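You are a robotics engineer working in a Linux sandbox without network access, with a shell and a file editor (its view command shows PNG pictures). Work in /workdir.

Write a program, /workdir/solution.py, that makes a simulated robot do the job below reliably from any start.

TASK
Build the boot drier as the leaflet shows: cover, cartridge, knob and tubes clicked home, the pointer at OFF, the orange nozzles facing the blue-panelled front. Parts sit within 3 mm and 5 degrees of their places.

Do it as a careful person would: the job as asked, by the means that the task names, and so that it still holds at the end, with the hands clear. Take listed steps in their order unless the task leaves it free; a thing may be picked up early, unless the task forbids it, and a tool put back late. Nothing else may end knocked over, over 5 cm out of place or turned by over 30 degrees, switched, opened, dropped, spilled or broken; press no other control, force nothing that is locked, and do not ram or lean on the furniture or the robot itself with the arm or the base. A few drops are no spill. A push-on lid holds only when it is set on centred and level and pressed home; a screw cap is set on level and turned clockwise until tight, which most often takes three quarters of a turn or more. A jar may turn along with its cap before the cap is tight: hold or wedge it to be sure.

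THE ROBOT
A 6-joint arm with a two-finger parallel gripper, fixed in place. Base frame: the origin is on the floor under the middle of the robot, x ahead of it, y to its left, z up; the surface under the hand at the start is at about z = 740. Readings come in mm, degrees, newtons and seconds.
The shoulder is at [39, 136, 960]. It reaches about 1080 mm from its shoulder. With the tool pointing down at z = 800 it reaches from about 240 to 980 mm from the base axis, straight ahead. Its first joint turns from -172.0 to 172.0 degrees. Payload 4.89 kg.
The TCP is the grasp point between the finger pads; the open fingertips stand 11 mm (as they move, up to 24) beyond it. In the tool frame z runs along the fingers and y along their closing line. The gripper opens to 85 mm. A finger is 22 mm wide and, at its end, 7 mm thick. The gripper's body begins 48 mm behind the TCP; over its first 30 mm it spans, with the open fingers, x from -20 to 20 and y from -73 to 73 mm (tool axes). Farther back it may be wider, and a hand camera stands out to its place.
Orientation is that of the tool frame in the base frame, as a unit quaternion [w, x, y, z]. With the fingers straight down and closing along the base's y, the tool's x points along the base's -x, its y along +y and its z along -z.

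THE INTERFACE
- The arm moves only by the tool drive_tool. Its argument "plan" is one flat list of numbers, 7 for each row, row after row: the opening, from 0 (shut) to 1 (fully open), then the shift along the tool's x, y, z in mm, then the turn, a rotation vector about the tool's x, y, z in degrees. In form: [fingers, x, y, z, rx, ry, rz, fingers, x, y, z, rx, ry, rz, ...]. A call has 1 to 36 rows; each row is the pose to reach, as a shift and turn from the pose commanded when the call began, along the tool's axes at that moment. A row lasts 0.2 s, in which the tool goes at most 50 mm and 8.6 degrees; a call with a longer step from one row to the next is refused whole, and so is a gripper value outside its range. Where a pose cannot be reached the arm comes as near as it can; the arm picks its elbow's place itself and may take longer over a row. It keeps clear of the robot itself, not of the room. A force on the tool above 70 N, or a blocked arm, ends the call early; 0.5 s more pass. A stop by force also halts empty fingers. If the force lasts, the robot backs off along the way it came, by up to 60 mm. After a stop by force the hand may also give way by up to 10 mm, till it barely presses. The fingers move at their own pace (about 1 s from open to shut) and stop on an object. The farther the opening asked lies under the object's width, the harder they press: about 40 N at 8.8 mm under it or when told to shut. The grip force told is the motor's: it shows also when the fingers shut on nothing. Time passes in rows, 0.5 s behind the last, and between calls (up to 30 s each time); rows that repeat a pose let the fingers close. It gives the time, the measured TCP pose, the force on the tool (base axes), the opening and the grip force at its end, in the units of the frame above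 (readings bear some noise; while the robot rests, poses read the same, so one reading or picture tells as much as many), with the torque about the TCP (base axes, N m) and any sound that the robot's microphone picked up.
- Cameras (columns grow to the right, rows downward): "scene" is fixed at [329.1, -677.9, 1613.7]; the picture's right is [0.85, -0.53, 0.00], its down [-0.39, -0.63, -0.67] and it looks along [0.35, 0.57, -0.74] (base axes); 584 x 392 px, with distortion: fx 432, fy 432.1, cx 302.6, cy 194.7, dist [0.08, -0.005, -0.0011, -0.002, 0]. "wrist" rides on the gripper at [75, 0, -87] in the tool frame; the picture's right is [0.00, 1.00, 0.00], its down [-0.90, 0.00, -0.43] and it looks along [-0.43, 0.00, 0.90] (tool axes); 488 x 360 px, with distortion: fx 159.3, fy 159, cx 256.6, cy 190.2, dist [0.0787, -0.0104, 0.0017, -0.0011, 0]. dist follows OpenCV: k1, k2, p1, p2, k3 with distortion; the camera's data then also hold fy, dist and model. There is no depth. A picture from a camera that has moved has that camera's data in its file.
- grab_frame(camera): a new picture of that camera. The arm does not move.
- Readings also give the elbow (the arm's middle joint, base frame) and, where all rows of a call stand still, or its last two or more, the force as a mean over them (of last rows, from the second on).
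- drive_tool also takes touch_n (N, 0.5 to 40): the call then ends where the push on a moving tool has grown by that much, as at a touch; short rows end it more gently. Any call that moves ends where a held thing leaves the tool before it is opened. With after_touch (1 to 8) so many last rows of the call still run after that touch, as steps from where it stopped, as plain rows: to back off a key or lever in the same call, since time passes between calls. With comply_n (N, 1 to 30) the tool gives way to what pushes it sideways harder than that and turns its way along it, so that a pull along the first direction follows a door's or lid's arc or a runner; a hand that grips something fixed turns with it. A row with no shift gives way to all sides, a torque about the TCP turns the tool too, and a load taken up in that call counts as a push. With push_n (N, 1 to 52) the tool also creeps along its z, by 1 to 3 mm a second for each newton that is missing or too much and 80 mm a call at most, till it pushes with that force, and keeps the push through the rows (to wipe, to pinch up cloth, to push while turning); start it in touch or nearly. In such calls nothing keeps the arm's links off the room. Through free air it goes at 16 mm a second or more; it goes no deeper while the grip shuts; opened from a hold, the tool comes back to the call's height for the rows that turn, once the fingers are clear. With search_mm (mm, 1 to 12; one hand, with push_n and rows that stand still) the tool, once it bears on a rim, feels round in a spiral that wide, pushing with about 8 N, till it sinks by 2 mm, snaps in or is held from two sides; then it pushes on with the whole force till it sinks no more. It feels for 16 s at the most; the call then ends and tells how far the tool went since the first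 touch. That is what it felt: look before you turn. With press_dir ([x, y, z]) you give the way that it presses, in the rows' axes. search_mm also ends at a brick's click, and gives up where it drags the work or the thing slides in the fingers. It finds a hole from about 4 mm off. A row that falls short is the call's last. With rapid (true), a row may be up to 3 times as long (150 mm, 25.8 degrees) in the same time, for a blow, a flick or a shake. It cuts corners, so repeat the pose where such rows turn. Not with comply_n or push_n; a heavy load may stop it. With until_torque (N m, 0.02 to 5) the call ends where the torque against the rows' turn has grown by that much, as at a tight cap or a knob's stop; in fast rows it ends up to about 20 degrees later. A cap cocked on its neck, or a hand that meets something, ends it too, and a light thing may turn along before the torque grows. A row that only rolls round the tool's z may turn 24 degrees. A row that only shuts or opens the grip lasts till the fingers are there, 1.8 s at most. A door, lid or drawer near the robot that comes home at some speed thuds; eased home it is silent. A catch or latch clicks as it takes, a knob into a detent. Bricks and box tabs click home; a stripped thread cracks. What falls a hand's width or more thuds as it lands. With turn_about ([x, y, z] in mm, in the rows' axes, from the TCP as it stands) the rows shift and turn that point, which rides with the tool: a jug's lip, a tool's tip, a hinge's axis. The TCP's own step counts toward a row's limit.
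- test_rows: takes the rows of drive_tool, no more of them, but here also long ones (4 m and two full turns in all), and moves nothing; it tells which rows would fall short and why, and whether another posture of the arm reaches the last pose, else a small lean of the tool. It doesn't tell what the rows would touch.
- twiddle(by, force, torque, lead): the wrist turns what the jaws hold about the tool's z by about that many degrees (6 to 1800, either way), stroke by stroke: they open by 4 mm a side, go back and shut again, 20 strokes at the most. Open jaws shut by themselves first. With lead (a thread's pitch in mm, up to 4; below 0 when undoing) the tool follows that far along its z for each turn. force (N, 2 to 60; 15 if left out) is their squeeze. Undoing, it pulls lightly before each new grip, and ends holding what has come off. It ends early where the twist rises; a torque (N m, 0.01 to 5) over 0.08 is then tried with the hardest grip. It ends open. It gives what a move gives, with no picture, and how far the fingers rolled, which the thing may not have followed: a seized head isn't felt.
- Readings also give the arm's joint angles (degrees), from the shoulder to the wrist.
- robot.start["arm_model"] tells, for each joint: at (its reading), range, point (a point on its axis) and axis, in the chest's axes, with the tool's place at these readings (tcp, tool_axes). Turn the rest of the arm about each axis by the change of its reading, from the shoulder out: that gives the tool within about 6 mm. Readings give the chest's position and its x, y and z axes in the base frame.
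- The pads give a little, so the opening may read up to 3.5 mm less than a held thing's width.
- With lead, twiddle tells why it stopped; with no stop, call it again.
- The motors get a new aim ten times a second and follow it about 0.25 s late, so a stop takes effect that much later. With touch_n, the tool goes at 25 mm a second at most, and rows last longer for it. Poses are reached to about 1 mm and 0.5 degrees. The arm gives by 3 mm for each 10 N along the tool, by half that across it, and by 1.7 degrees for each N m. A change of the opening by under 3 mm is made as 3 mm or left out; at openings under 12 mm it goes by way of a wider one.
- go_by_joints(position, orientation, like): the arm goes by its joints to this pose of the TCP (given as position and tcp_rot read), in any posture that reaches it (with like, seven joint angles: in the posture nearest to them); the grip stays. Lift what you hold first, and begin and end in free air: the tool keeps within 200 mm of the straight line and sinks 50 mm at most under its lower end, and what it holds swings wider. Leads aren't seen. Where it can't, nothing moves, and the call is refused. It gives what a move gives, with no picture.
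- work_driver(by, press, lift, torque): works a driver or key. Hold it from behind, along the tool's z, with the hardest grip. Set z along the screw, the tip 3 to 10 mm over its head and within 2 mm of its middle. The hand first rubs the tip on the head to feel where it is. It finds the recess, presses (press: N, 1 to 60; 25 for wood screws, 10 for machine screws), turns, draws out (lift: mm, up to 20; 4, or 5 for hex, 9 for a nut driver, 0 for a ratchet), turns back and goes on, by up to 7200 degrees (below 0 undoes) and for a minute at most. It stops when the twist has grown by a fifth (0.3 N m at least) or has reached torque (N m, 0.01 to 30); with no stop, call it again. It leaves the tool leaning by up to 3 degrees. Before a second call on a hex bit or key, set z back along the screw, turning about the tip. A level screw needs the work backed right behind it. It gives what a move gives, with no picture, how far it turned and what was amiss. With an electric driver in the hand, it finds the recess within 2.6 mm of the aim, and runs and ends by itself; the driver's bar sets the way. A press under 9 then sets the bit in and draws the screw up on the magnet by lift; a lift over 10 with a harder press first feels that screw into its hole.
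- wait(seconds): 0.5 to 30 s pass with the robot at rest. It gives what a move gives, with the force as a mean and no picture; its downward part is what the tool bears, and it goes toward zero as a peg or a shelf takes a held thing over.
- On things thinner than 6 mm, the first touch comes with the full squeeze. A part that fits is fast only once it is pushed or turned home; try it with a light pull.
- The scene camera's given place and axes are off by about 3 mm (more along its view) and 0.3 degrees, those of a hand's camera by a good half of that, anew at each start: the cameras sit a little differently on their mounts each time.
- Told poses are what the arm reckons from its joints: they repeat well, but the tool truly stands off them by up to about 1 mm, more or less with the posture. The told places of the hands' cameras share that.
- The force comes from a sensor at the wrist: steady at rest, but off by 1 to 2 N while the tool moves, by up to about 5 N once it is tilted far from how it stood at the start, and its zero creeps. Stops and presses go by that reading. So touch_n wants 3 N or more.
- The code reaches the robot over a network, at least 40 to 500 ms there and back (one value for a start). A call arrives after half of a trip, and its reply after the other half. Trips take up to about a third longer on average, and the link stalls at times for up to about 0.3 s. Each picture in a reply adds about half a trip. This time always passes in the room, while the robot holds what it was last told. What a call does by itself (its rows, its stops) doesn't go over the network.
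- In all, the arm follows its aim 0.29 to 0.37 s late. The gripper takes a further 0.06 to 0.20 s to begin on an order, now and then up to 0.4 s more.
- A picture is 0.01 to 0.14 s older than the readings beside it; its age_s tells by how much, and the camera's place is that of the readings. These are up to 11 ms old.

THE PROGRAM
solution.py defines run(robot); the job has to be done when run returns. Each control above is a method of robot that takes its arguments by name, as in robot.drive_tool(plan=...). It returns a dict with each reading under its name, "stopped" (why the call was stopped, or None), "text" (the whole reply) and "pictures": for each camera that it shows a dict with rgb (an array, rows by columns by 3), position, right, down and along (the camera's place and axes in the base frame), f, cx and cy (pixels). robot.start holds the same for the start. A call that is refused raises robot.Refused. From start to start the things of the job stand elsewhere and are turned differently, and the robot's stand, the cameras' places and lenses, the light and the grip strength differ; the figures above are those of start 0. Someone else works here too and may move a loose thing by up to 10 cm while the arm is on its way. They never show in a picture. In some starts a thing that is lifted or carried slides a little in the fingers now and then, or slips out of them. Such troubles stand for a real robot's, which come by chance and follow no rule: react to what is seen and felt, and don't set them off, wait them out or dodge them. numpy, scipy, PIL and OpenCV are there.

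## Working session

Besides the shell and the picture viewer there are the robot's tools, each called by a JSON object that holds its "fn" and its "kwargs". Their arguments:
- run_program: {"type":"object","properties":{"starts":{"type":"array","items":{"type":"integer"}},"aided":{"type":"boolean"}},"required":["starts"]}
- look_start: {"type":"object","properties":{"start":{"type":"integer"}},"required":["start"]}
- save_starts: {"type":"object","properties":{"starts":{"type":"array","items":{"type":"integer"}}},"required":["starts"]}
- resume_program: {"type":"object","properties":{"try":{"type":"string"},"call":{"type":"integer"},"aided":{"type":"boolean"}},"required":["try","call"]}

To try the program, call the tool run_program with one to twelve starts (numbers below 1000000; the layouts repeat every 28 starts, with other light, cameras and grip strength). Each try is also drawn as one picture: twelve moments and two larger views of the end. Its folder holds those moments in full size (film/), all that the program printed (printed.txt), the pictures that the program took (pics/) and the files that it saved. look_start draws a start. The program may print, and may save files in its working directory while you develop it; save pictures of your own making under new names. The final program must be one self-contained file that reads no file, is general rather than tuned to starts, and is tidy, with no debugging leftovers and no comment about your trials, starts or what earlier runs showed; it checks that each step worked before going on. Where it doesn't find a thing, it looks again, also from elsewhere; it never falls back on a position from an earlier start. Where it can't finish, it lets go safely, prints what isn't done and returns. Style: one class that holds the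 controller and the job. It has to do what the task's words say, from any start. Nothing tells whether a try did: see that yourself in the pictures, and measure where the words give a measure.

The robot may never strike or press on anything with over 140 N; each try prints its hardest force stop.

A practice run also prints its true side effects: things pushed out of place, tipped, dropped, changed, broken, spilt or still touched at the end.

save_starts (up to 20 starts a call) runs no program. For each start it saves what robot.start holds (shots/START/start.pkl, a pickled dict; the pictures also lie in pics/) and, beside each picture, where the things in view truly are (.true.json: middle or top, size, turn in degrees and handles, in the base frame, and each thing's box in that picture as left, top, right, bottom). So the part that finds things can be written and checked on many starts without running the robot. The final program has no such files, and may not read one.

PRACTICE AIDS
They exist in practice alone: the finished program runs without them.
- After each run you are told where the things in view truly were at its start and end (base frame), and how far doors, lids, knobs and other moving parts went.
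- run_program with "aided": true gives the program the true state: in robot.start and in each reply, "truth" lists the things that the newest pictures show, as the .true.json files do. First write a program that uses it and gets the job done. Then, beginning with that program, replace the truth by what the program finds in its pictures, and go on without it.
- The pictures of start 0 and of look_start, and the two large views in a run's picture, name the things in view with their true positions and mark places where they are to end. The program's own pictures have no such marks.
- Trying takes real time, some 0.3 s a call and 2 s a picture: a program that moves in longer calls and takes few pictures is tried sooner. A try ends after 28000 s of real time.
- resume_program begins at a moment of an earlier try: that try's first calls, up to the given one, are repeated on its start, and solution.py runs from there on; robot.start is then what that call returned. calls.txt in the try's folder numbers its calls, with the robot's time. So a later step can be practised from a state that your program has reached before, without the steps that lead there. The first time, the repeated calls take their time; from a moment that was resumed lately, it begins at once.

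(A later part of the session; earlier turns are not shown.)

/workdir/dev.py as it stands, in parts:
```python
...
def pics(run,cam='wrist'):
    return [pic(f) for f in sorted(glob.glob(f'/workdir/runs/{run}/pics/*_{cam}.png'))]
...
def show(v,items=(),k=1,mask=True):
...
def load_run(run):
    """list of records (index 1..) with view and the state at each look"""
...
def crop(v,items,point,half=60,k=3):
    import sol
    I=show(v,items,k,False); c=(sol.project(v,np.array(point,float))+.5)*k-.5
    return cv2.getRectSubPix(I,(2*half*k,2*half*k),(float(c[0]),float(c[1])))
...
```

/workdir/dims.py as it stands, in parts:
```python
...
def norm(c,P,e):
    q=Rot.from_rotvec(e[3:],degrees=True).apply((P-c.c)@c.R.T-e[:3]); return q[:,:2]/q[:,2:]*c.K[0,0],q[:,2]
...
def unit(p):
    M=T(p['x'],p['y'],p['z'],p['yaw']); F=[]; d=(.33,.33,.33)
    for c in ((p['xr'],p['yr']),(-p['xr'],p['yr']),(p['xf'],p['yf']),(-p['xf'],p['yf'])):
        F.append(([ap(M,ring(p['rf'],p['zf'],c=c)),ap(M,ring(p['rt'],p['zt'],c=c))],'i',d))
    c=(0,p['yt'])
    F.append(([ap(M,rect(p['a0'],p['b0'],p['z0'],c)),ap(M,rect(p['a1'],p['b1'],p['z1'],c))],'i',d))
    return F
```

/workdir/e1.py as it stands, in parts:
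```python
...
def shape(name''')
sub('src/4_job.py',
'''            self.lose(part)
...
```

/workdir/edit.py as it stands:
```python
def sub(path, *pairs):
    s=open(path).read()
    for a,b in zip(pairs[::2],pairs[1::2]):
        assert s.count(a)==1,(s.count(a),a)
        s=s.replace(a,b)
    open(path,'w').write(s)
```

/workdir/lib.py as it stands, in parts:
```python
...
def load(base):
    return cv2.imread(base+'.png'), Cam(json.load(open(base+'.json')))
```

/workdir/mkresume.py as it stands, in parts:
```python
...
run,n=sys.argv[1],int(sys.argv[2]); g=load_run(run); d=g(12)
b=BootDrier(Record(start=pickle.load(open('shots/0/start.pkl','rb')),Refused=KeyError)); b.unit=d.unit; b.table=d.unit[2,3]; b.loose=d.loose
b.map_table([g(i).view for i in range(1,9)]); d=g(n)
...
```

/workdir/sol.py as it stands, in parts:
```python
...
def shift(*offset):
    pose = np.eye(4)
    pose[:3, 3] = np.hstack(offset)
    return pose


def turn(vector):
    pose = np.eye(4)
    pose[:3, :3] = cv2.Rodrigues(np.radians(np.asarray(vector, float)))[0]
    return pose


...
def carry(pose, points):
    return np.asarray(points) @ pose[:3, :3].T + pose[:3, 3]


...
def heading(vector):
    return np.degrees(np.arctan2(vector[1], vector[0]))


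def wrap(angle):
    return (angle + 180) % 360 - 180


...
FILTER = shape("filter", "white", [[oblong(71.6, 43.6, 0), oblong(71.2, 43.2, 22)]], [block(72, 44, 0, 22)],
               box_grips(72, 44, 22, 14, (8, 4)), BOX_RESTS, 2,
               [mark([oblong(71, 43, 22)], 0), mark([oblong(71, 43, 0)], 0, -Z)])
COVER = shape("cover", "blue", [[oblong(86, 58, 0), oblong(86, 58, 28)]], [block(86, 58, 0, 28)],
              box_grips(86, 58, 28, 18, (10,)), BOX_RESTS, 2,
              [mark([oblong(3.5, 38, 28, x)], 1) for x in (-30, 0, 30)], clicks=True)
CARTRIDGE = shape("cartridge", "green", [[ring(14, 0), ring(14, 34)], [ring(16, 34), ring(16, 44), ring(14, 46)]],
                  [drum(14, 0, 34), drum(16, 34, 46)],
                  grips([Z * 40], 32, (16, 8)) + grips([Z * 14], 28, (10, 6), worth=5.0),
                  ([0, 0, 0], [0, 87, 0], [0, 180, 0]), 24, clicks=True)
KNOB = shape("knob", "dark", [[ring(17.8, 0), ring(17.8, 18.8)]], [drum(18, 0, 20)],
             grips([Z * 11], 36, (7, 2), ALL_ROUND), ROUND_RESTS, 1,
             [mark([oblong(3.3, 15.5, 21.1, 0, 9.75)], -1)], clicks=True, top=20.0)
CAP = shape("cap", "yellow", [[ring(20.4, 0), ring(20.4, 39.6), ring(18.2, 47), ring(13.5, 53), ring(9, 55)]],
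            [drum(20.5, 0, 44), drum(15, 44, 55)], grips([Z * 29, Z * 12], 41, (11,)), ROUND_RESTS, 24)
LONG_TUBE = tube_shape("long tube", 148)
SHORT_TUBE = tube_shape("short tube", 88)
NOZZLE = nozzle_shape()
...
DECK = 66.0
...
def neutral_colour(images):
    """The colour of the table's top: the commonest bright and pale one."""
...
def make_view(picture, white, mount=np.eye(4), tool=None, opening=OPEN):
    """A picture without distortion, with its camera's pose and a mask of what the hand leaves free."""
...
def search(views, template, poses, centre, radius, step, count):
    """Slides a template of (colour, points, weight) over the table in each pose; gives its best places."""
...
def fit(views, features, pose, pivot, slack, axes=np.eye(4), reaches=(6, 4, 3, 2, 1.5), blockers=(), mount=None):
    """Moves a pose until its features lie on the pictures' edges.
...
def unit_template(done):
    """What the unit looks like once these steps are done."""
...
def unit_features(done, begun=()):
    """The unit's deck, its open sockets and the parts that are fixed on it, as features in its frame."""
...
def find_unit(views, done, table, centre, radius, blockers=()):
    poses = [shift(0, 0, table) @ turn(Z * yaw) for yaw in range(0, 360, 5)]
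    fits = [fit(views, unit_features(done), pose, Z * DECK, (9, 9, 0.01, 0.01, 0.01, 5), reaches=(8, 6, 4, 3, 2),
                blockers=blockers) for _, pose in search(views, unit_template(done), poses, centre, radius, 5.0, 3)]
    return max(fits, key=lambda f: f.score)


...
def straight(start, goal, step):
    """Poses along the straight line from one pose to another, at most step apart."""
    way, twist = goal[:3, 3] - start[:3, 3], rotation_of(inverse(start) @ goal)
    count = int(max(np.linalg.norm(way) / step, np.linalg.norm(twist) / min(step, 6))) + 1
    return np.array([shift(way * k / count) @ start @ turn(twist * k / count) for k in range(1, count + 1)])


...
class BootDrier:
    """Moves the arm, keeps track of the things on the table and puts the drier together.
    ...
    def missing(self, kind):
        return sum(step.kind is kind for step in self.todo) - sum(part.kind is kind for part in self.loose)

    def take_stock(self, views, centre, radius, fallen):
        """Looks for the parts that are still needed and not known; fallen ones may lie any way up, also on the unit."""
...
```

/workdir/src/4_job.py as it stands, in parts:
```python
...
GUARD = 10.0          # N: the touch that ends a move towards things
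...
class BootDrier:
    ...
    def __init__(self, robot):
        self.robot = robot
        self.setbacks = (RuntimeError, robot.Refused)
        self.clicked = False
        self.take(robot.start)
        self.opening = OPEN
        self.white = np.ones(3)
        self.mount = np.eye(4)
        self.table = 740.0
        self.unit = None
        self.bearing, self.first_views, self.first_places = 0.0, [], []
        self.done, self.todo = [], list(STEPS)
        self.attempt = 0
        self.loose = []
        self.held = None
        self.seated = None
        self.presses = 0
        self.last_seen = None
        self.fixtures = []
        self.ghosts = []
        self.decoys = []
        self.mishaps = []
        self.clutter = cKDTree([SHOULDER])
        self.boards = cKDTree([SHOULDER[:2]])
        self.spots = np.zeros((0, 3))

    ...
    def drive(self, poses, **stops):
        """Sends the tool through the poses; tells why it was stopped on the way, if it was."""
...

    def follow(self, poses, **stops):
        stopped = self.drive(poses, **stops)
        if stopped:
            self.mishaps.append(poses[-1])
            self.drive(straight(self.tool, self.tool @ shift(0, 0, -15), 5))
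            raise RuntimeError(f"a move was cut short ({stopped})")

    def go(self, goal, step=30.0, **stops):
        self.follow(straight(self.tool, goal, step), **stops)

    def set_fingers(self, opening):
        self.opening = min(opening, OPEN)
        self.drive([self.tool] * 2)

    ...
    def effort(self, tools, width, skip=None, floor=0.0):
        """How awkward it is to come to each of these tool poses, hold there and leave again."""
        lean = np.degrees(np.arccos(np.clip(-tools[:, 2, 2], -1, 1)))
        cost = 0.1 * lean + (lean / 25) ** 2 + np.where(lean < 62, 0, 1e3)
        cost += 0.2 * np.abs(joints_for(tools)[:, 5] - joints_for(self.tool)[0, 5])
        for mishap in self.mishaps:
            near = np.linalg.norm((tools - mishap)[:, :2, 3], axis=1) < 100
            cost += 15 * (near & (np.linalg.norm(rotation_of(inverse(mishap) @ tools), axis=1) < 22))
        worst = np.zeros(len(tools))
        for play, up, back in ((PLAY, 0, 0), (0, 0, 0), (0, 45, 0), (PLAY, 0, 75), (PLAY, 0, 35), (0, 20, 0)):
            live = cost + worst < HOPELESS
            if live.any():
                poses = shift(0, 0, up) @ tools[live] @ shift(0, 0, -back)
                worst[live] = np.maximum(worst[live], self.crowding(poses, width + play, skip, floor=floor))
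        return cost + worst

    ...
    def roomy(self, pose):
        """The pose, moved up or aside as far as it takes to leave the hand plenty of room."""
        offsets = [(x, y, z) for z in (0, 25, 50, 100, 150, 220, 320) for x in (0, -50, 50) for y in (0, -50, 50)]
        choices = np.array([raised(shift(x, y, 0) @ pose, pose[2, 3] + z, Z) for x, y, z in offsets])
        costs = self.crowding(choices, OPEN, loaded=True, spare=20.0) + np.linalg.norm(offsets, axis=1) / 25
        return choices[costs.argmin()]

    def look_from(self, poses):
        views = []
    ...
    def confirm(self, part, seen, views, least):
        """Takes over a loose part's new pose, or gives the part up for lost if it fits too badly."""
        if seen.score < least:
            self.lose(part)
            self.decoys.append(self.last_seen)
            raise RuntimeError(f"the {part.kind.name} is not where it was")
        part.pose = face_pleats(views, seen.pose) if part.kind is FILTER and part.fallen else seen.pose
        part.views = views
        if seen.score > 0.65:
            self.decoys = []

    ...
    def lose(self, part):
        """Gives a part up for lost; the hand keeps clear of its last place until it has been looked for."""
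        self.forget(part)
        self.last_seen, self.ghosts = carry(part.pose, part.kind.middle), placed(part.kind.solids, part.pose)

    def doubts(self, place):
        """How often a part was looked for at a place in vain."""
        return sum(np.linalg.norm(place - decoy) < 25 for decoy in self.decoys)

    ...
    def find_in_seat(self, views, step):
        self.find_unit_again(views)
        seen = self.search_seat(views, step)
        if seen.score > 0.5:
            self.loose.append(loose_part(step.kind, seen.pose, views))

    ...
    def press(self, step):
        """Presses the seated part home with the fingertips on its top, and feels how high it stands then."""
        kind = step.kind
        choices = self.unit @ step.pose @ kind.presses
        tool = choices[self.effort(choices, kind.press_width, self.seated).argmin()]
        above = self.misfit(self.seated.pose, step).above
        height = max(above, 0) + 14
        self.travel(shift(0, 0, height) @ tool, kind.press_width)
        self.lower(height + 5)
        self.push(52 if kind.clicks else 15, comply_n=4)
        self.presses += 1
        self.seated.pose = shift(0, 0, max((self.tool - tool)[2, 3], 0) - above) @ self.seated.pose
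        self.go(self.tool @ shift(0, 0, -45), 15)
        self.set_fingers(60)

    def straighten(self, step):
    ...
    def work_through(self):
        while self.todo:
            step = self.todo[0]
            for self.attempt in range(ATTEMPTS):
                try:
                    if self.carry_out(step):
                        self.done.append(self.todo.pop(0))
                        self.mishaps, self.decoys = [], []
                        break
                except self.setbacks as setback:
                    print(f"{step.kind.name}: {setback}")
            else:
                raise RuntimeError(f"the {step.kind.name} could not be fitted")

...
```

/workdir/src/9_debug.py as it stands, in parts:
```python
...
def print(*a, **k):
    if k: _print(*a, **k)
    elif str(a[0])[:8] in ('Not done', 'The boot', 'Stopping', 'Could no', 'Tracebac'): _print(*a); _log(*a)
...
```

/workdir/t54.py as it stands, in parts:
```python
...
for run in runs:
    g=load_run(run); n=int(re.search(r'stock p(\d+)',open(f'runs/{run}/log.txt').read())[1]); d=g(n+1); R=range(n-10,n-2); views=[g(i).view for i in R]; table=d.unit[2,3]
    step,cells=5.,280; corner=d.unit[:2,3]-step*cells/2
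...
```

View /workdir/tmp/b.png

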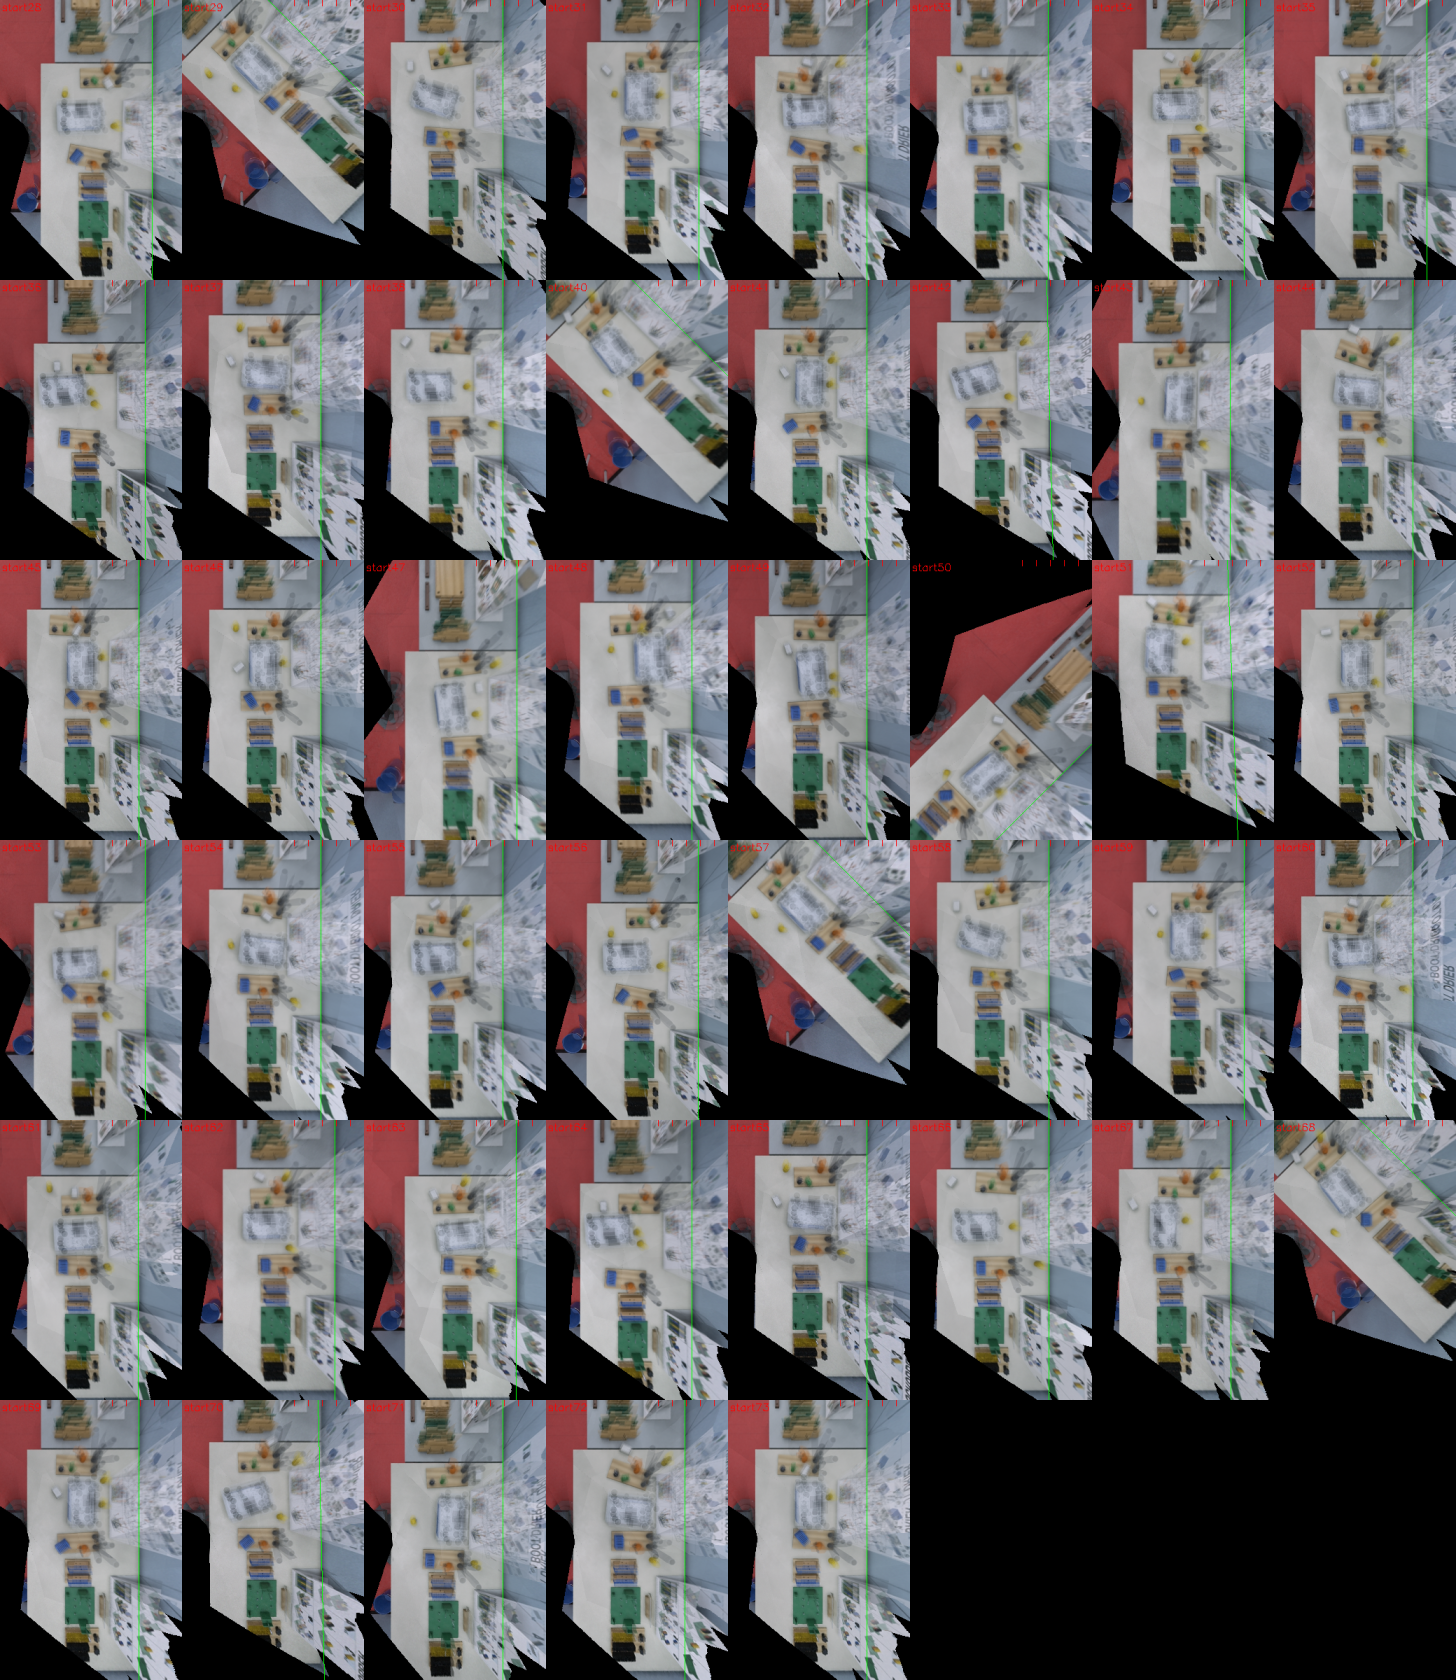

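```bash
cd /workdir; python - <<'E'
from sol import *; from dev import *
import glob
p=pic(sorted(glob.glob('runs/030_start68/pics/*scene.png'))[0])
v=make_view(p,neutral_colour([p['rgb']]))
f=find_unit([v],[],740,(450,0),650); print(f.score,f.pose[:3,3],heading(f.pose[:,0]))
cv2.imwrite('tmp/a.png',show(v,[(unit_features([]),f.pose)],1,False))
g=load_run('030_start68')
for i in range(1,20): print(i,g(i).tool[:3,3].round(),end=' ')
E
```

```text
0.5969807734886099 [ 469.71026279 -473.50675677  740.00003562] -127.26239946745648
1 [ 468. -102. 1150.] 2 [ 397. -271. 1150.] 3 [ 267. -398. 1150.] 4 [  98. -469. 1150.] 5 [ 147. -705. 1120.] 6 [ 400. -598. 1119.] 7 [ 596. -406. 1121.] 8 [ 704. -153. 1122.] 9 [ 469.  -99. 1150.] 10 [ 398. -268. 1150.] 11 [ 268. -399. 1150.] 12 [ 100. -468. 1151.] 13 [ 150. -703. 1120.] 14 [ 402. -597. 1120.] 15 [ 597. -402. 1120.] 16 [ 705. -150. 1122.] 17 [ 452. -481.  947.] 18 [ 475. -496.  946.] 19 [ 415. -491.  937.] 
```

```bash
cd /workdir; cat > t55.py <<'E'
from sol import *; from dev import *
import sys,glob
for run in sys.argv[1:]:
    F=sorted(glob.glob(f'runs/{run}/pics/*_wrist.png')); L=pickle.load(open(f'runs/{run}/pics.pkl','rb'))
    for R in ([range(1,9)]+([range(9,17)] if '68' in run else [])):
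        views=[make_view(pic(F[i]),np.ones(3),np.eye(4),L[i-1]['tool'],85) for i in R]
        w=neutral_colour([v.raw for v in views])
        for v in views: v.white=w
        b=heading(L[-1]['unit'][:3,3])
        u=find_unit(views,[],740,turn(Z*b)[:2,0]*600,500)
        print(run[-7:],round(u.score,2),(u.pose-L[19]['unit'])[:2,3].round(),round(wrap(heading(u.pose[:,0])-heading(L[19]['unit'][:,0]))),w.round(),end=' | ')
        if '68' in run and R[0]==1: cv2.imwrite('tmp/a.png',np.vstack([np.hstack([crop(v,[(unit_features([]),u.pose)],L[19]['unit'][:3,3]+Z*60,95,2) for v in views[k:k+4]]) for k in (0,4)]))
    print()
E
python t55.py $(cd runs; ls -d 030_*)
```

```text
start62 0.61 [-2. -0.] 0 [156. 168. 156.] | 
start63 0.51 [0. 2.] 0 [161. 172. 157.] | 
start64 0.56 [-2. -4.] 0 [151. 171. 155.] | 
start65 0.63 [-1. -1.] 0 [142. 152. 139.] | 
start66 0.6 [-1. -2.] 0 [173. 187. 176.] | 
start67 0.54 [-1. -0.] 0 [179. 192. 183.] | 
start68 0.39 [-1. -1.] 0 [189. 202. 188.] | start68 0.4 [-1. -1.] 0 [193. 206. 191.] | 
start69 0.57 [-1. -1.] 0 [161. 174. 162.] | 
start70 0.43 [1. 1.] 0 [162. 170. 148.] | 
start71 0.63 [-1. -2.] 0 [164. 174. 159.] | 
start72 0.69 [1. 1.] 0 [146. 162. 149.] | 
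start73 0.61 [-2.  0.] 0 [168. 179. 166.] | 
```

View /workdir/tmp/a.png

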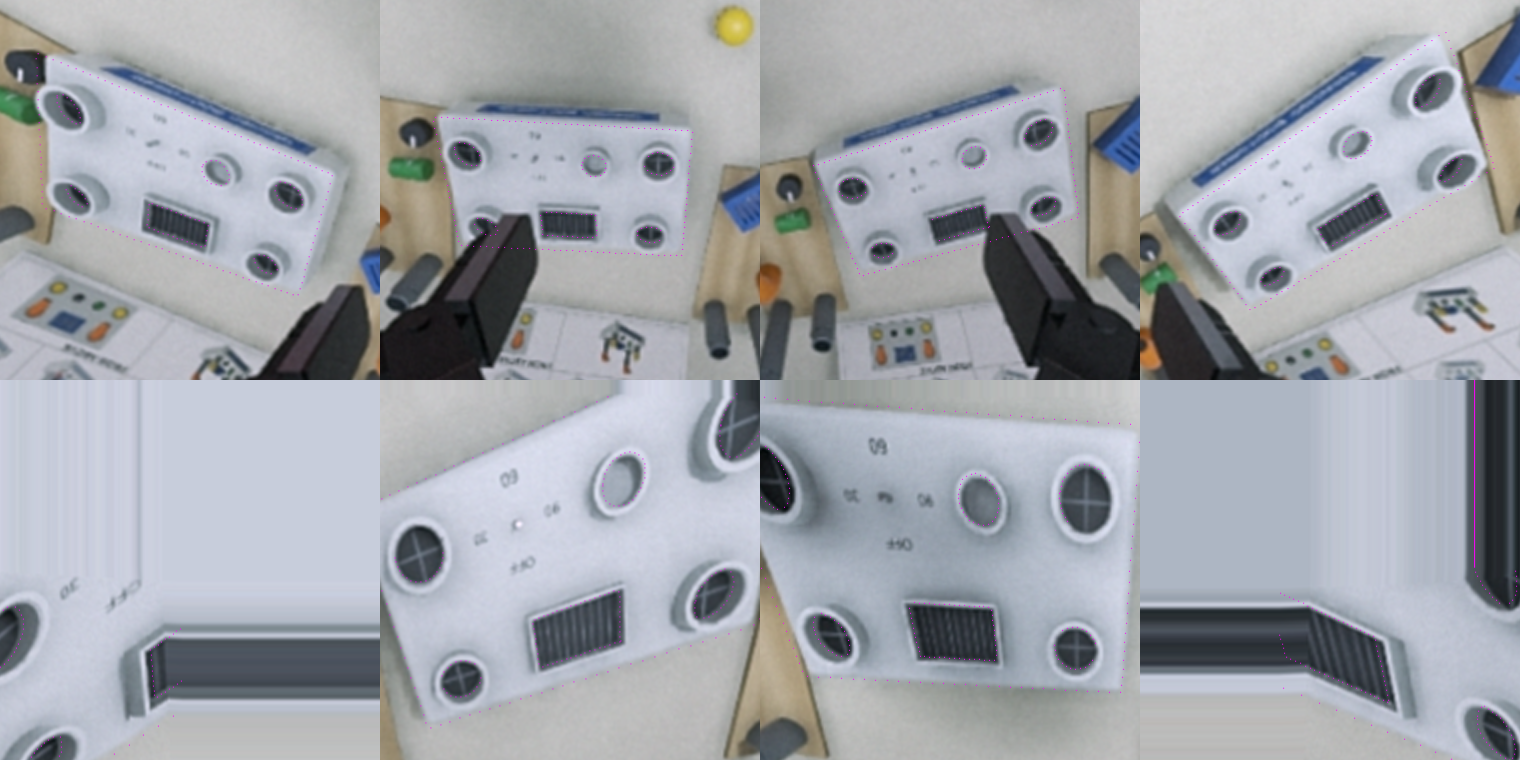

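```bash
cd /workdir; cat > t56.py <<'E'
# survey margins offline
from sol import *; from dev import *
import sol,sys,glob,re
K={k.name:k for k in (FILTER,COVER,CARTRIDGE,KNOB,CAP,LONG_TUBE,SHORT_TUBE,NOZZLE)}
for run in sys.argv[1:]:
    F=sorted(glob.glob(f'runs/{run}/pics/*_wrist.png')); L=pickle.load(open(f'runs/{run}/pics.pkl','rb'))
    n=int(re.search(r'stock p(\d+)',open(f'runs/{run}/log.txt').read())[1]); start=int(run.split('start')[1])
    A=[make_view(pic(F[i]),np.ones(3),np.eye(4),L[i-1]['tool'],85) for i in range(n-10,n+1)]; views=A[:8]
    w=neutral_colour([v.raw for v in views])
    for v in A: v.white=w
    b=heading(L[n]['unit'][:3,3])
    poses = [shift(0, 0, 740) @ turn(Z * yaw) for yaw in range(0, 360, 5)]
    fits = [fit(views, unit_features([]), pose, Z * DECK, (9, 9, 0.01, 0.01, 0.01, 5), reaches=(8, 6, 4, 3, 2)) for _, pose in search(views, unit_template([]), poses, turn(Z*b)[:2,0]*600, 500, 5.0, 3)]
    u=max(fits,key=lambda f:f.score); false=max([f.score for f in fits if np.linalg.norm((f.pose-u.pose)[:3,3])>15 or abs(wrap(heading(f.pose[:,0])-heading(u.pose[:,0])))>10] or [0])
    c=fit(A, unit_features([]), u.pose, Z * DECK, (5, 5, 3, 0.01, 0.01, 3), reaches=(6, 4, 3, 2, 1.5, 1.5), mount=np.eye(4))
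    B=BootDrier(Record(start=pickle.load(open('shots/0/start.pkl','rb')),Refused=KeyError)); B.unit=c.pose; B.table=c.pose[2,3]
    rec={}
    def fp(v,kind,*a):
        rec[kind.name]=f0(v,kind,*a); return rec[kind.name]
    f0=fitted_parts; sol.fitted_parts=fp
    B.take_stock(views,B.unit[:3,3],640,False); sol.fitted_parts=f0
    T={}
    for l in L[:n+1]:
        for t in l['truth'] or []: T[t['name'],tuple(np.round(np.array(t['centre'])/8))]=t
    out=[]
    for name,found in rec.items():
        k=K[name]; tr=[t['centre'] for t in T.values() if NAMES.get(t['name'])==name]
        d=lambda f:min([np.linalg.norm(carry(f.pose,k.middle)-t) for t in tr] or [999])
        good=[f for f in found if any(p.pose is f.pose for p in B.loose)]; bad=[f for f in found if d(f)>25]
        out.append(f"{name[:3]} "+('MISS ' if B.missing(k) else '')+('FALSE ' if any(d(f)>12 for f in good) else '')+(f"{min(f.score for f in good):.2f}/{min(f.merit for f in good):.2f}" if good else '')+f"({max([f.merit for f in bad] or [0]):.2f})")
    print(start,f'unit {u.score:.2f}({false:.2f}) {c.score:.2f}',' '.join(out).replace('0.','.'),flush=True)
E
(python t56.py $(cd runs; ls -d 030_* 029_start5[3-9] 029_start6[01] 016_*) > tmp/m1.txt 2>&1 &); python t56.py $(cd runs; ls -d 027_* 022_start2[89] 022_start3[0-8] 022_start40 018_*) > tmp/m2.txt 2>&1; sleep 5; cat tmp/m1.txt tmp/m2.txt
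```

```text
Still running in the background as job /tmp/bash_jobs.1000/fb0572ed63be (pid 9151).
```

```bash
cd /workdir; python - <<'E'
from edit import sub
sub('src/4_job.py',
"""        stopped = self.drive(poses, **stops)
        if stopped:
            self.mishaps.append(poses[-1])
            self.drive(straight(self.tool, self.tool @ shift(0, 0, -15), 5))
            raise RuntimeError(f"a move was cut short ({stopped})")
""",
"""        path = np.array([self.tool, *poses])
        if self.wary:
            stops.setdefault("touch_n", 2 * GUARD)
        stopped = self.drive(poses, **stops)
        if stopped:
            self.wary = True
            self.mishaps.append(poses[-1])
            away = np.linalg.norm((path - self.tool)[:, :3, 3], axis=1)
            behind = max(np.flatnonzero(away[:away.argmin()] > 20), default=0)
            self.drive(straight(self.tool, path[behind], 5), touch_n=2 * GUARD)
            raise RuntimeError(f"a move was cut short ({stopped})")
""",
"""    def follow(self, poses, **stops):
""",
"""    def follow(self, poses, **stops):
        \"\"\"A move that has to get through; after a bump the hand backs off, and feels its way until the step is done.\"\"\"
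""",
"        self.mishaps = []\n        self.clutter", "        self.mishaps = []\n        self.wary = False\n        self.clutter",
"self.mishaps, self.decoys = [], []", "self.mishaps, self.decoys, self.wary = [], [], False",
"""        return choices[costs.argmin()]

    def look_from""",
"""        for mishap in self.mishaps:
            costs += 8 * (np.linalg.norm((choices - mishap)[:, :3, 3], axis=1) < 45)
        return choices[costs.argmin()]

    def look_from""",
"""        self.seated.pose = shift(0, 0, max((self.tool - tool)[2, 3], 0) - above) @ self.seated.pose
        self.go(self.tool @ shift(0, 0, -45), 15)
        self.set_fingers(60)
""",
"""        felt = (self.tool - tool)[2, 3]
        self.seated.pose = shift(0, 0, max(felt, 0) - above) @ self.seated.pose
        self.go(self.tool @ shift(0, 0, -45 + min(felt, 0)), 15)
        self.set_fingers(60)
        if felt < -6:
            self.disbelieve(self.seated)
""",
"""        if seen.score < least:
            self.lose(part)
            self.decoys.append(self.last_seen)
            raise RuntimeError(f"the {part.kind.name} is not where it was")
""",
"""        if seen.score < least:
            self.disbelieve(part)
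""",
"""    def doubts(self, place):""",
"""    def disbelieve(self, part):
        self.lose(part)
        self.decoys.append(self.last_seen)
        raise RuntimeError(f"the {part.kind.name} is not where it seemed to be")

    def doubts(self, place):""",
"""        if seen.score > 0.5:
            self.loose.append""",
"""        if seen.score > 0.5 + 0.1 * self.doubts(carry(seen.pose, step.kind.middle)):
            self.loose.append""")
E
sleep 400; cat tmp/m1.txt tmp/m2.txt
```

```text
10 unit 0.50(0.20) 0.68 lon .85/.59(.16) sho .81/.50(.07) noz .80/.63(.19) cap .89/.72(.09) cov .92/.67(.24) car .95/.75(.26) kno .92/.70(.21) fil .89/.82(.34)
11 unit 0.60(0.21) 0.64 lon .83/.56(.16) sho .81/.52(.10) noz .81/.60(.15) cap .83/.67(.06) cov .90/.66(.23) car .81/.62(.27) kno .86/.66(.14) fil .82/.78(.27)
12 unit 0.50(0.22) 0.67 lon .90/.65(.21) sho .92/.68(.08) noz .80/.59(.16) cap .87/.68(.10) cov .91/.65(.23) car .83/.66(.26) kno .86/.66(.27) fil .84/.72(.40)
13 unit 0.61(0.20) 0.66 lon .81/.56(.20) sho .79/.55(.13) noz .81/.61(.16) cap .88/.72(.05) cov .94/.68(.22) car .92/.74(.22) kno .89/.72(.17) fil .86/.77(.27)
15 unit 0.57(0.30) 0.69 lon .82/.56(.20) sho .81/.56(.12) noz .80/.63(.18) cap .84/.70(.06) cov .94/.68(.23) car .93/.78(.19) kno .90/.71(.14) fil .86/.71(.26)
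16 unit 0.57(0.23) 0.65 lon .80/.55(.20) sho .82/.56(.13) noz .76/.59(.13) cap .86/.54(.04) cov .88/.63(.25) car .85/.66(.23) kno .90/.69(.18) fil .85/.74(.31)
2 unit 0.57(0.21) 0.63 lon .83/.58(.16) sho .79/.53(.22) noz .61/.45(.15) cap .85/.67(.07) cov .91/.67(.23) car .92/.73(.24) kno .88/.70(.14) fil .77/.76(.25)
20 unit 0.57(0.37) 0.71 lon .82/.55(.22) sho .83/.57(.23) noz .83/.65(.18) cap .84/.59(.06) cov .93/.67(.24) car .88/.70(.15) kno .87/.69(.23) fil .85/.72(.37)
4 unit 0.47(0.15) 0.69 lon .78/.52(.15) sho .78/.51(.11) noz .83/.62(.13) cap .68/.47(.04) cov .92/.65(.19) car .86/.70(.21) kno .83/.64(.27) fil .82/.74(.27)
6 unit 0.51(0.19) 0.68 lon .90/.65(.19) sho .89/.60(.12) noz .72/.54(.17) cap .86/.71(.05) cov .91/.66(.24) car .92/.73(.12) kno .87/.63(.15) fil .85/.80(.33)
7 unit 0.52(0.18) 0.64 lon .88/.64(.20) sho .87/.60(.19) noz .77/.57(.16) cap .86/.57(.05) cov .86/.62(.23) car .77/.59(.16) kno .84/.66(.19) fil .74/.73(.30)
8 unit 0.56(0.23) 0.69 lon .81/.56(.20) sho .83/.55(.00) noz .78/.52(.14) cap .85/.70(.06) cov .94/.68(.24) car .94/.76(.13) kno .87/.68(.17) fil .81/.78(.37)
53 unit 0.42(0.18) 0.63 lon .78/.54(.20) sho .81/.53(.13) noz .76/.59(.14) cap .85/.69(.05) cov .81/.58(.21) car .90/.74(.18) kno .82/.63(.25) fil .77/.74(.29)
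54 unit 0.61(0.17) 0.68 lon .79/.55(.20) sho .79/.53(.14) noz .81/.63(.14) cap .87/.73(.05) cov .92/.67(.25) car .92/.76(.21) kno .91/.65(.17) fil .86/.81(.29)
55 unit 0.61(0.16) 0.67 lon .80/.56(.22) sho .80/.57(.12) noz .78/.62(.15) cap .89/.57(.04) cov .90/.65(.24) car .89/.73(.16) kno .93/.74(.14) fil .83/.76(.30)
56 unit 0.66(0.26) 0.70 lon .89/.61(.19) sho .87/.58(.10) noz .78/.60(.17) cap .87/.71(.07) cov .93/.68(.25) car .84/.66(.19) kno .92/.75(.14) fil .90/.81(.34)
57 unit 0.49(0.29) 0.66 lon .90/.63(.19) sho .89/.61(.17) noz .80/.59(.17) cap .88/.73(.21) cov .86/.62(.23) car .80/.60(.33) kno .88/.72(.28) fil .77/.61(.41)
58 unit 0.51(0.17) 0.66 lon .86/.61(.15) sho .81/.48(.16) noz .58/.42(.16) cap .86/.66(.08) cov .93/.67(.24) car .94/.74(.25) kno .90/.72(.15) fil .78/.73(.28)
59 unit 0.54(0.27) 0.64 lon .87/.62(.19) sho .92/.62(.15) noz .76/.58(.19) cap .86/.69(.07) cov .95/.67(.24) car .84/.66(.15) kno .86/.64(.13) fil .84/.83(.41)
60 unit 0.65(0.21) 0.74 lon .82/.56(.19) sho .81/.56(.14) noz .82/.63(.16) cap .64/.42(.06) cov .95/.66(.25) car .91/.74(.19) kno .90/.72(.17) fil .87/.80(.34)
61 unit 0.51(0.24) 0.70 lon .80/.52(.21) sho .82/.56(.11) noz .83/.63(.14) cap .86/.65(.04) cov .93/.68(.26) car .93/.77(.18) kno .89/.71(.15) fil .83/.74(.26)
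62 unit 0.61(0.20) 0.64 lon .90/.66(.18) sho .86/.58(.14) noz .74/.56(.13) cap .89/.71(.04) cov .88/.64(.22) car .92/.73(.12) kno .87/.64(.14) fil .81/.77(.38)
63 unit 0.51(0.21) 0.69 lon .91/.67(.23) sho .91/.62(.23) noz .82/.61(.17) cap .87/.62(.07) cov .93/.66(.25) car .82/.63(.17) kno .87/.69(.26) fil .83/.80(.34)
64 unit 0.56(0.16) 0.69 lon .81/.55(.19) sho .84/.56(.08) noz .82/.57(.15) cap .88/.72(.06) cov .94/.68(.22) car .91/.73(.14) kno .89/.69(.14) fil .81/.76(.38)
65 unit 0.63(0.19) 0.71 lon .84/.57(.25) sho .85/.60(.14) noz .80/.62(.19) cap .86/.54(.06) cov .94/.68(.23) car .84/.66(.26) kno .92/.74(.16) fil .86/.80(.30)
66 unit 0.60(0.22) 0.67 lon .83/.59(.15) sho .82/.53(.07) noz .81/.63(.16) cap .90/.72(.07) cov .95/.68(.25) car .96/.78(.25) kno .90/.67(.18) fil .87/.82(.25)
67 unit 0.54(0.20) 0.65 lon .81/.56(.17) sho .80/.53(.06) noz .80/.62(.16) cap .85/.67(.08) cov .93/.67(.25) car .83/.64(.23) kno .89/.71(.17) fil .81/.79(.32)
68 unit 0.40(0.22) 0.68 lon .91/.67(.20) sho .92/.67(.07) noz .79/.56(.16) cap .89/.70(.11) cov .91/.65(.23) car .86/.67(.27) kno .87/.69(.33) fil .85/.72(.36)
69 unit 0.57(0.29) 0.68 lon .82/.57(.20) sho .81/.55(.13) noz .81/.62(.17) cap .87/.71(.05) cov .93/.67(.21) car .93/.77(.23) kno .91/.72(.16) fil .84/.82(.25)
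70 unit 0.44(0.23) 0.68 lon .86/.57(.16) sho .84/.50(.07) noz .79/.61(.19) cap .80/.59(.09) cov .94/.68(.24) car .93/.74(.26) kno .91/.71(.15) fil .85/.58(.33)
71 unit 0.63(0.35) 0.70 lon .82/.55(.21) sho .82/.56(.13) noz .81/.64(.20) cap .84/.69(.07) cov .94/.68(.24) car .93/.77(.19) kno .90/.72(.12) fil .87/.74(.32)
72 unit 0.69(0.18) 0.71 lon .82/.58(.22) sho .85/.61(.15) noz .78/.61(.16) cap .90/.57(.06) cov .93/.66(.26) car .88/.67(.24) kno .92/.72(.19) fil .88/.79(.36)
73 unit 0.61(0.30) 0.70 lon .82/.55(.21) sho .83/.57(.14) noz .81/.63(.17) cap .92/.73(.06) cov .96/.70(.27) car .94/.79(.25) kno .89/.70(.18) fil .84/.76(.30)
11 unit 0.60(0.21) 0.64 lon .83/.56(.14) sho .80/.51(.06) noz .82/.61(.15) cap .87/.68(.06) cov .91/.67(.21) car .82/.64(.27) kno .87/.68(.13) fil .80/.77(.33)
14 unit 0.53(0.22) 0.65 lon .86/.55(.13) sho .79/.46(.08) noz .80/.61(.14) cap .80/.60(.06) cov .93/.68(.21) car .95/.78(.25) kno .88/.68(.17) fil .82/.59(.22)
16 unit 0.57(0.21) 0.66 lon .79/.54(.20) sho .82/.57(.15) noz .75/.59(.12) cap .86/.55(.04) cov .88/.63(.26) car .84/.64(.23) kno .89/.67(.17) fil .84/.74(.31)
17 unit 0.46(0.25) 0.66 lon .81/.55(.21) sho .80/.57(.10) noz .78/.61(.16) cap .87/.69(.04) cov .91/.67(.25) car .92/.77(.25) kno .87/.66(.16) fil .85/.78(.24)
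19 unit 0.57(0.26) 0.62 lon .87/.61(.17) sho .86/.54(.14) noz .76/.58(.15) cap .88/.70(.02) cov .82/.60(.23) car .79/.60(.20) kno .86/.67(.16) fil .81/.77(.40)
21 unit 0.52(0.15) 0.67 lon .83/.56(.21) sho .84/.59(.10) noz .81/.64(.17) cap .87/.71(.05) cov .96/.70(.25) car .83/.65(.19) kno .88/.68(.10) fil .83/.76(.27)
22 unit 0.58(0.27) 0.63 lon .89/.60(.21) sho .89/.57(.20) noz .49/.35(.15) cap .85/.65(.04) cov .80/.58(.21) car .78/.59(.27) kno .87/.66(.20) fil .83/.79(.37)
23 unit 0.53(0.21) 0.64 lon .81/.55(.19) sho .80/.47(.09) noz .83/.64(.17) cap .84/.63(.07) cov .93/.68(.24) car .92/.71(.24) kno .90/.75(.19) fil .74/.67(.30)
24 unit 0.64(0.36) 0.67 lon .83/.56(.17) sho .78/.53(.10) noz .81/.62(.15) cap .86/.43(.05) cov .94/.69(.24) car .85/.67(.23) kno .86/.69(.15) fil .83/.81(.29)
25 unit 0.47(0.24) 0.66 lon .81/.56(.19) sho .83/.57(.11) noz .75/.59(.16) cap .86/.69(.05) cov .86/.61(.20) car .93/.78(.18) kno .88/.68(.14) fil .81/.78(.30)
26 unit 0.58(0.17) 0.65 lon .78/.53(.19) sho .77/.50(.12) noz .79/.62(.14) cap .88/.73(.05) cov .87/.64(.24) car .92/.75(.22) kno .87/.61(.19) fil .84/.80(.29)
27 unit 0.65(0.26) 0.69 lon .82/.56(.22) sho .83/.58(.11) noz .79/.63(.13) cap .88/.59(.04) cov .94/.67(.24) car .93/.76(.21) kno .95/.74(.22) fil .87/.81(.24)
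28 unit 0.64(0.26) 0.68 lon .89/.59(.18) sho .87/.55(.11) noz .77/.58(.18) cap .86/.70(.05) cov .89/.65(.23) car .83/.64(.19) kno .89/.72(.20) fil .87/.81(.28)
29 unit 0.66(0.33) 0.71 lon .92/.65(.21) sho .91/.64(.25) noz .80/.58(.14) cap .87/.73(.21) cov .94/.67(.25) car .80/.61(.29) kno .91/.75(.29) fil .84/.67(.41)
30 unit 0.46(0.18) 0.67 lon .87/.59(.19) sho .82/.52(.14) noz .83/.63(.17) cap .86/.65(.08) cov .94/.68(.25) car .94/.75(.25) kno .90/.72(.16) fil .83/.80(.30)
31 unit 0.58(0.26) 0.66 lon .88/.63(.19) sho .92/.62(.16) noz .77/.59(.17) cap .87/.72(.06) cov .95/.67(.24) car .85/.66(.16) kno .88/.65(.11) fil .86/.82(.37)
32 unit 0.58(0.18) 0.70 lon .80/.55(.17) sho .79/.52(.13) noz .81/.64(.15) cap .65/.43(.05) cov .90/.64(.23) car .86/.68(.23) kno .87/.67(.16) fil .81/.75(.36)
33 unit 0.63(0.20) 0.65 lon .74/.49(.20) sho .78/.52(.12) noz .76/.60(.16) cap .86/.64(.05) cov .90/.66(.25) car .87/.70(.13) kno .86/.67(.12) fil .74/.67(.31)
34 unit 0.64(0.23) 0.70 lon .88/.64(.18) sho .88/.56(.13) noz .80/.60(.16) cap .88/.70(.07) cov .91/.65(.24) car .93/.72(.17) kno .86/.64(.21) fil .86/.80(.39)
35 unit 0.64(0.25) 0.68 lon .89/.65(.22) sho .90/.65(.18) noz .81/.59(.17) cap .88/.65(.05) cov .93/.66(.26) car .81/.63(.13) kno .90/.71(.12) fil .84/.80(.41)
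36 unit 0.62(0.24) 0.71 lon .82/.57(.20) sho .84/.55(.08) noz .81/.56(.15) cap .85/.70(.07) cov .93/.67(.24) car .89/.70(.16) kno .90/.72(.14) fil .86/.83(.37)
37 unit 0.53(0.25) 0.69 lon .81/.55(.22) sho .85/.58(.17) noz .81/.63(.18) cap .88/.53(.06) cov .92/.67(.23) car .79/.61(.20) kno .90/.70(.15) fil .83/.80(.36)
38 unit 0.47(0.23) 0.63 lon .82/.57(.17) sho .81/.50(.09) noz .79/.61(.18) cap .90/.73(.06) cov .87/.63(.22) car .92/.74(.21) kno .88/.67(.18) fil .80/.78(.30)
40 unit 0.49(0.25) 0.64 lon .89/.63(.16) sho .90/.64(.07) noz .78/.58(.15) cap .87/.68(.08) cov .84/.61(.20) car .81/.62(.25) kno .84/.64(.24) fil .83/.68(.36)
41 unit 0.57(0.30) 0.68 lon .82/.57(.20) sho .81/.51(.13) noz .84/.65(.18) cap .89/.70(.09) cov .95/.68(.21) car .93/.77(.27) kno .89/.70(.16) fil .86/.83(.29)
42 unit 0.62(0.13) 0.65 lon .85/.60(.18) sho .82/.51(.06) noz .82/.63(.16) cap .79/.59(.07) cov .95/.69(.23) car .94/.77(.25) kno .91/.72(.13) fil .84/.63(.34)
43 unit 0.49(0.26) 0.66 lon .80/.56(.18) sho .78/.51(.13) noz .77/.60(.16) cap .82/.65(.07) cov .89/.65(.21) car .92/.76(.14) kno .83/.65(.15) fil .77/.72(.27)
44 unit 0.47(0.20) 0.68 lon .82/.57(.22) sho .83/.58(.18) noz .78/.60(.17) cap .88/.57(.05) cov .91/.65(.24) car .84/.66(.24) kno .90/.70(.14) fil .88/.78(.30)
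45 unit 0.67(0.36) 0.69 lon .82/.58(.24) sho .83/.59(.08) noz .78/.61(.16) cap .89/.71(.06) cov .94/.69(.27) car .93/.78(.26) kno .90/.71(.18) fil .84/.78(.31)
46 unit 0.59(0.29) 0.69 lon .84/.59(.19) sho .83/.59(.15) noz .83/.62(.15) cap .87/.70(.06) cov .95/.70(.27) car .95/.77(.26) kno .89/.71(.22) fil .86/.83(.29)
47 unit 0.57(0.27) 0.62 lon .85/.61(.19) sho .85/.50(.24) noz .77/.57(.16) cap .90/.69(.03) cov .82/.59(.21) car .81/.63(.20) kno .84/.64(.25) fil .81/.75(.30)
48 unit 0.52(0.33) 0.66 lon .81/.54(.20) sho .81/.53(.19) noz .80/.63(.18) cap .82/.57(.06) cov .90/.65(.24) car .85/.67(.13) kno .86/.70(.19) fil .82/.69(.38)
49 unit 0.55(0.18) 0.67 lon .82/.57(.20) sho .83/.60(.10) noz .82/.66(.17) cap .88/.71(.05) cov .93/.68(.24) car .85/.67(.21) kno .87/.69(.12) fil .79/.72(.27)
50 unit 0.60(0.29) 0.65 lon .90/.64(.21) sho .91/.62(.10) noz .80/.59(.16) cap .87/.69(.07) cov .88/.64(.24) car .78/.58(.25) kno .88/.70(.33) fil .86/.84(.44)
51 unit 0.59(0.21) 0.64 lon .79/.53(.18) sho .79/.49(.13) noz .81/.60(.14) cap .80/.61(.07) cov .89/.66(.24) car .91/.71(.25) kno .88/.73(.22) fil .71/.66(.29)
52 unit 0.64(0.34) 0.71 lon .84/.57(.18) sho .79/.52(.15) noz .80/.63(.18) cap .84/.42(.06) cov .94/.70(.23) car .88/.68(.26) kno .89/.70(.15) fil .83/.81(.34)
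```

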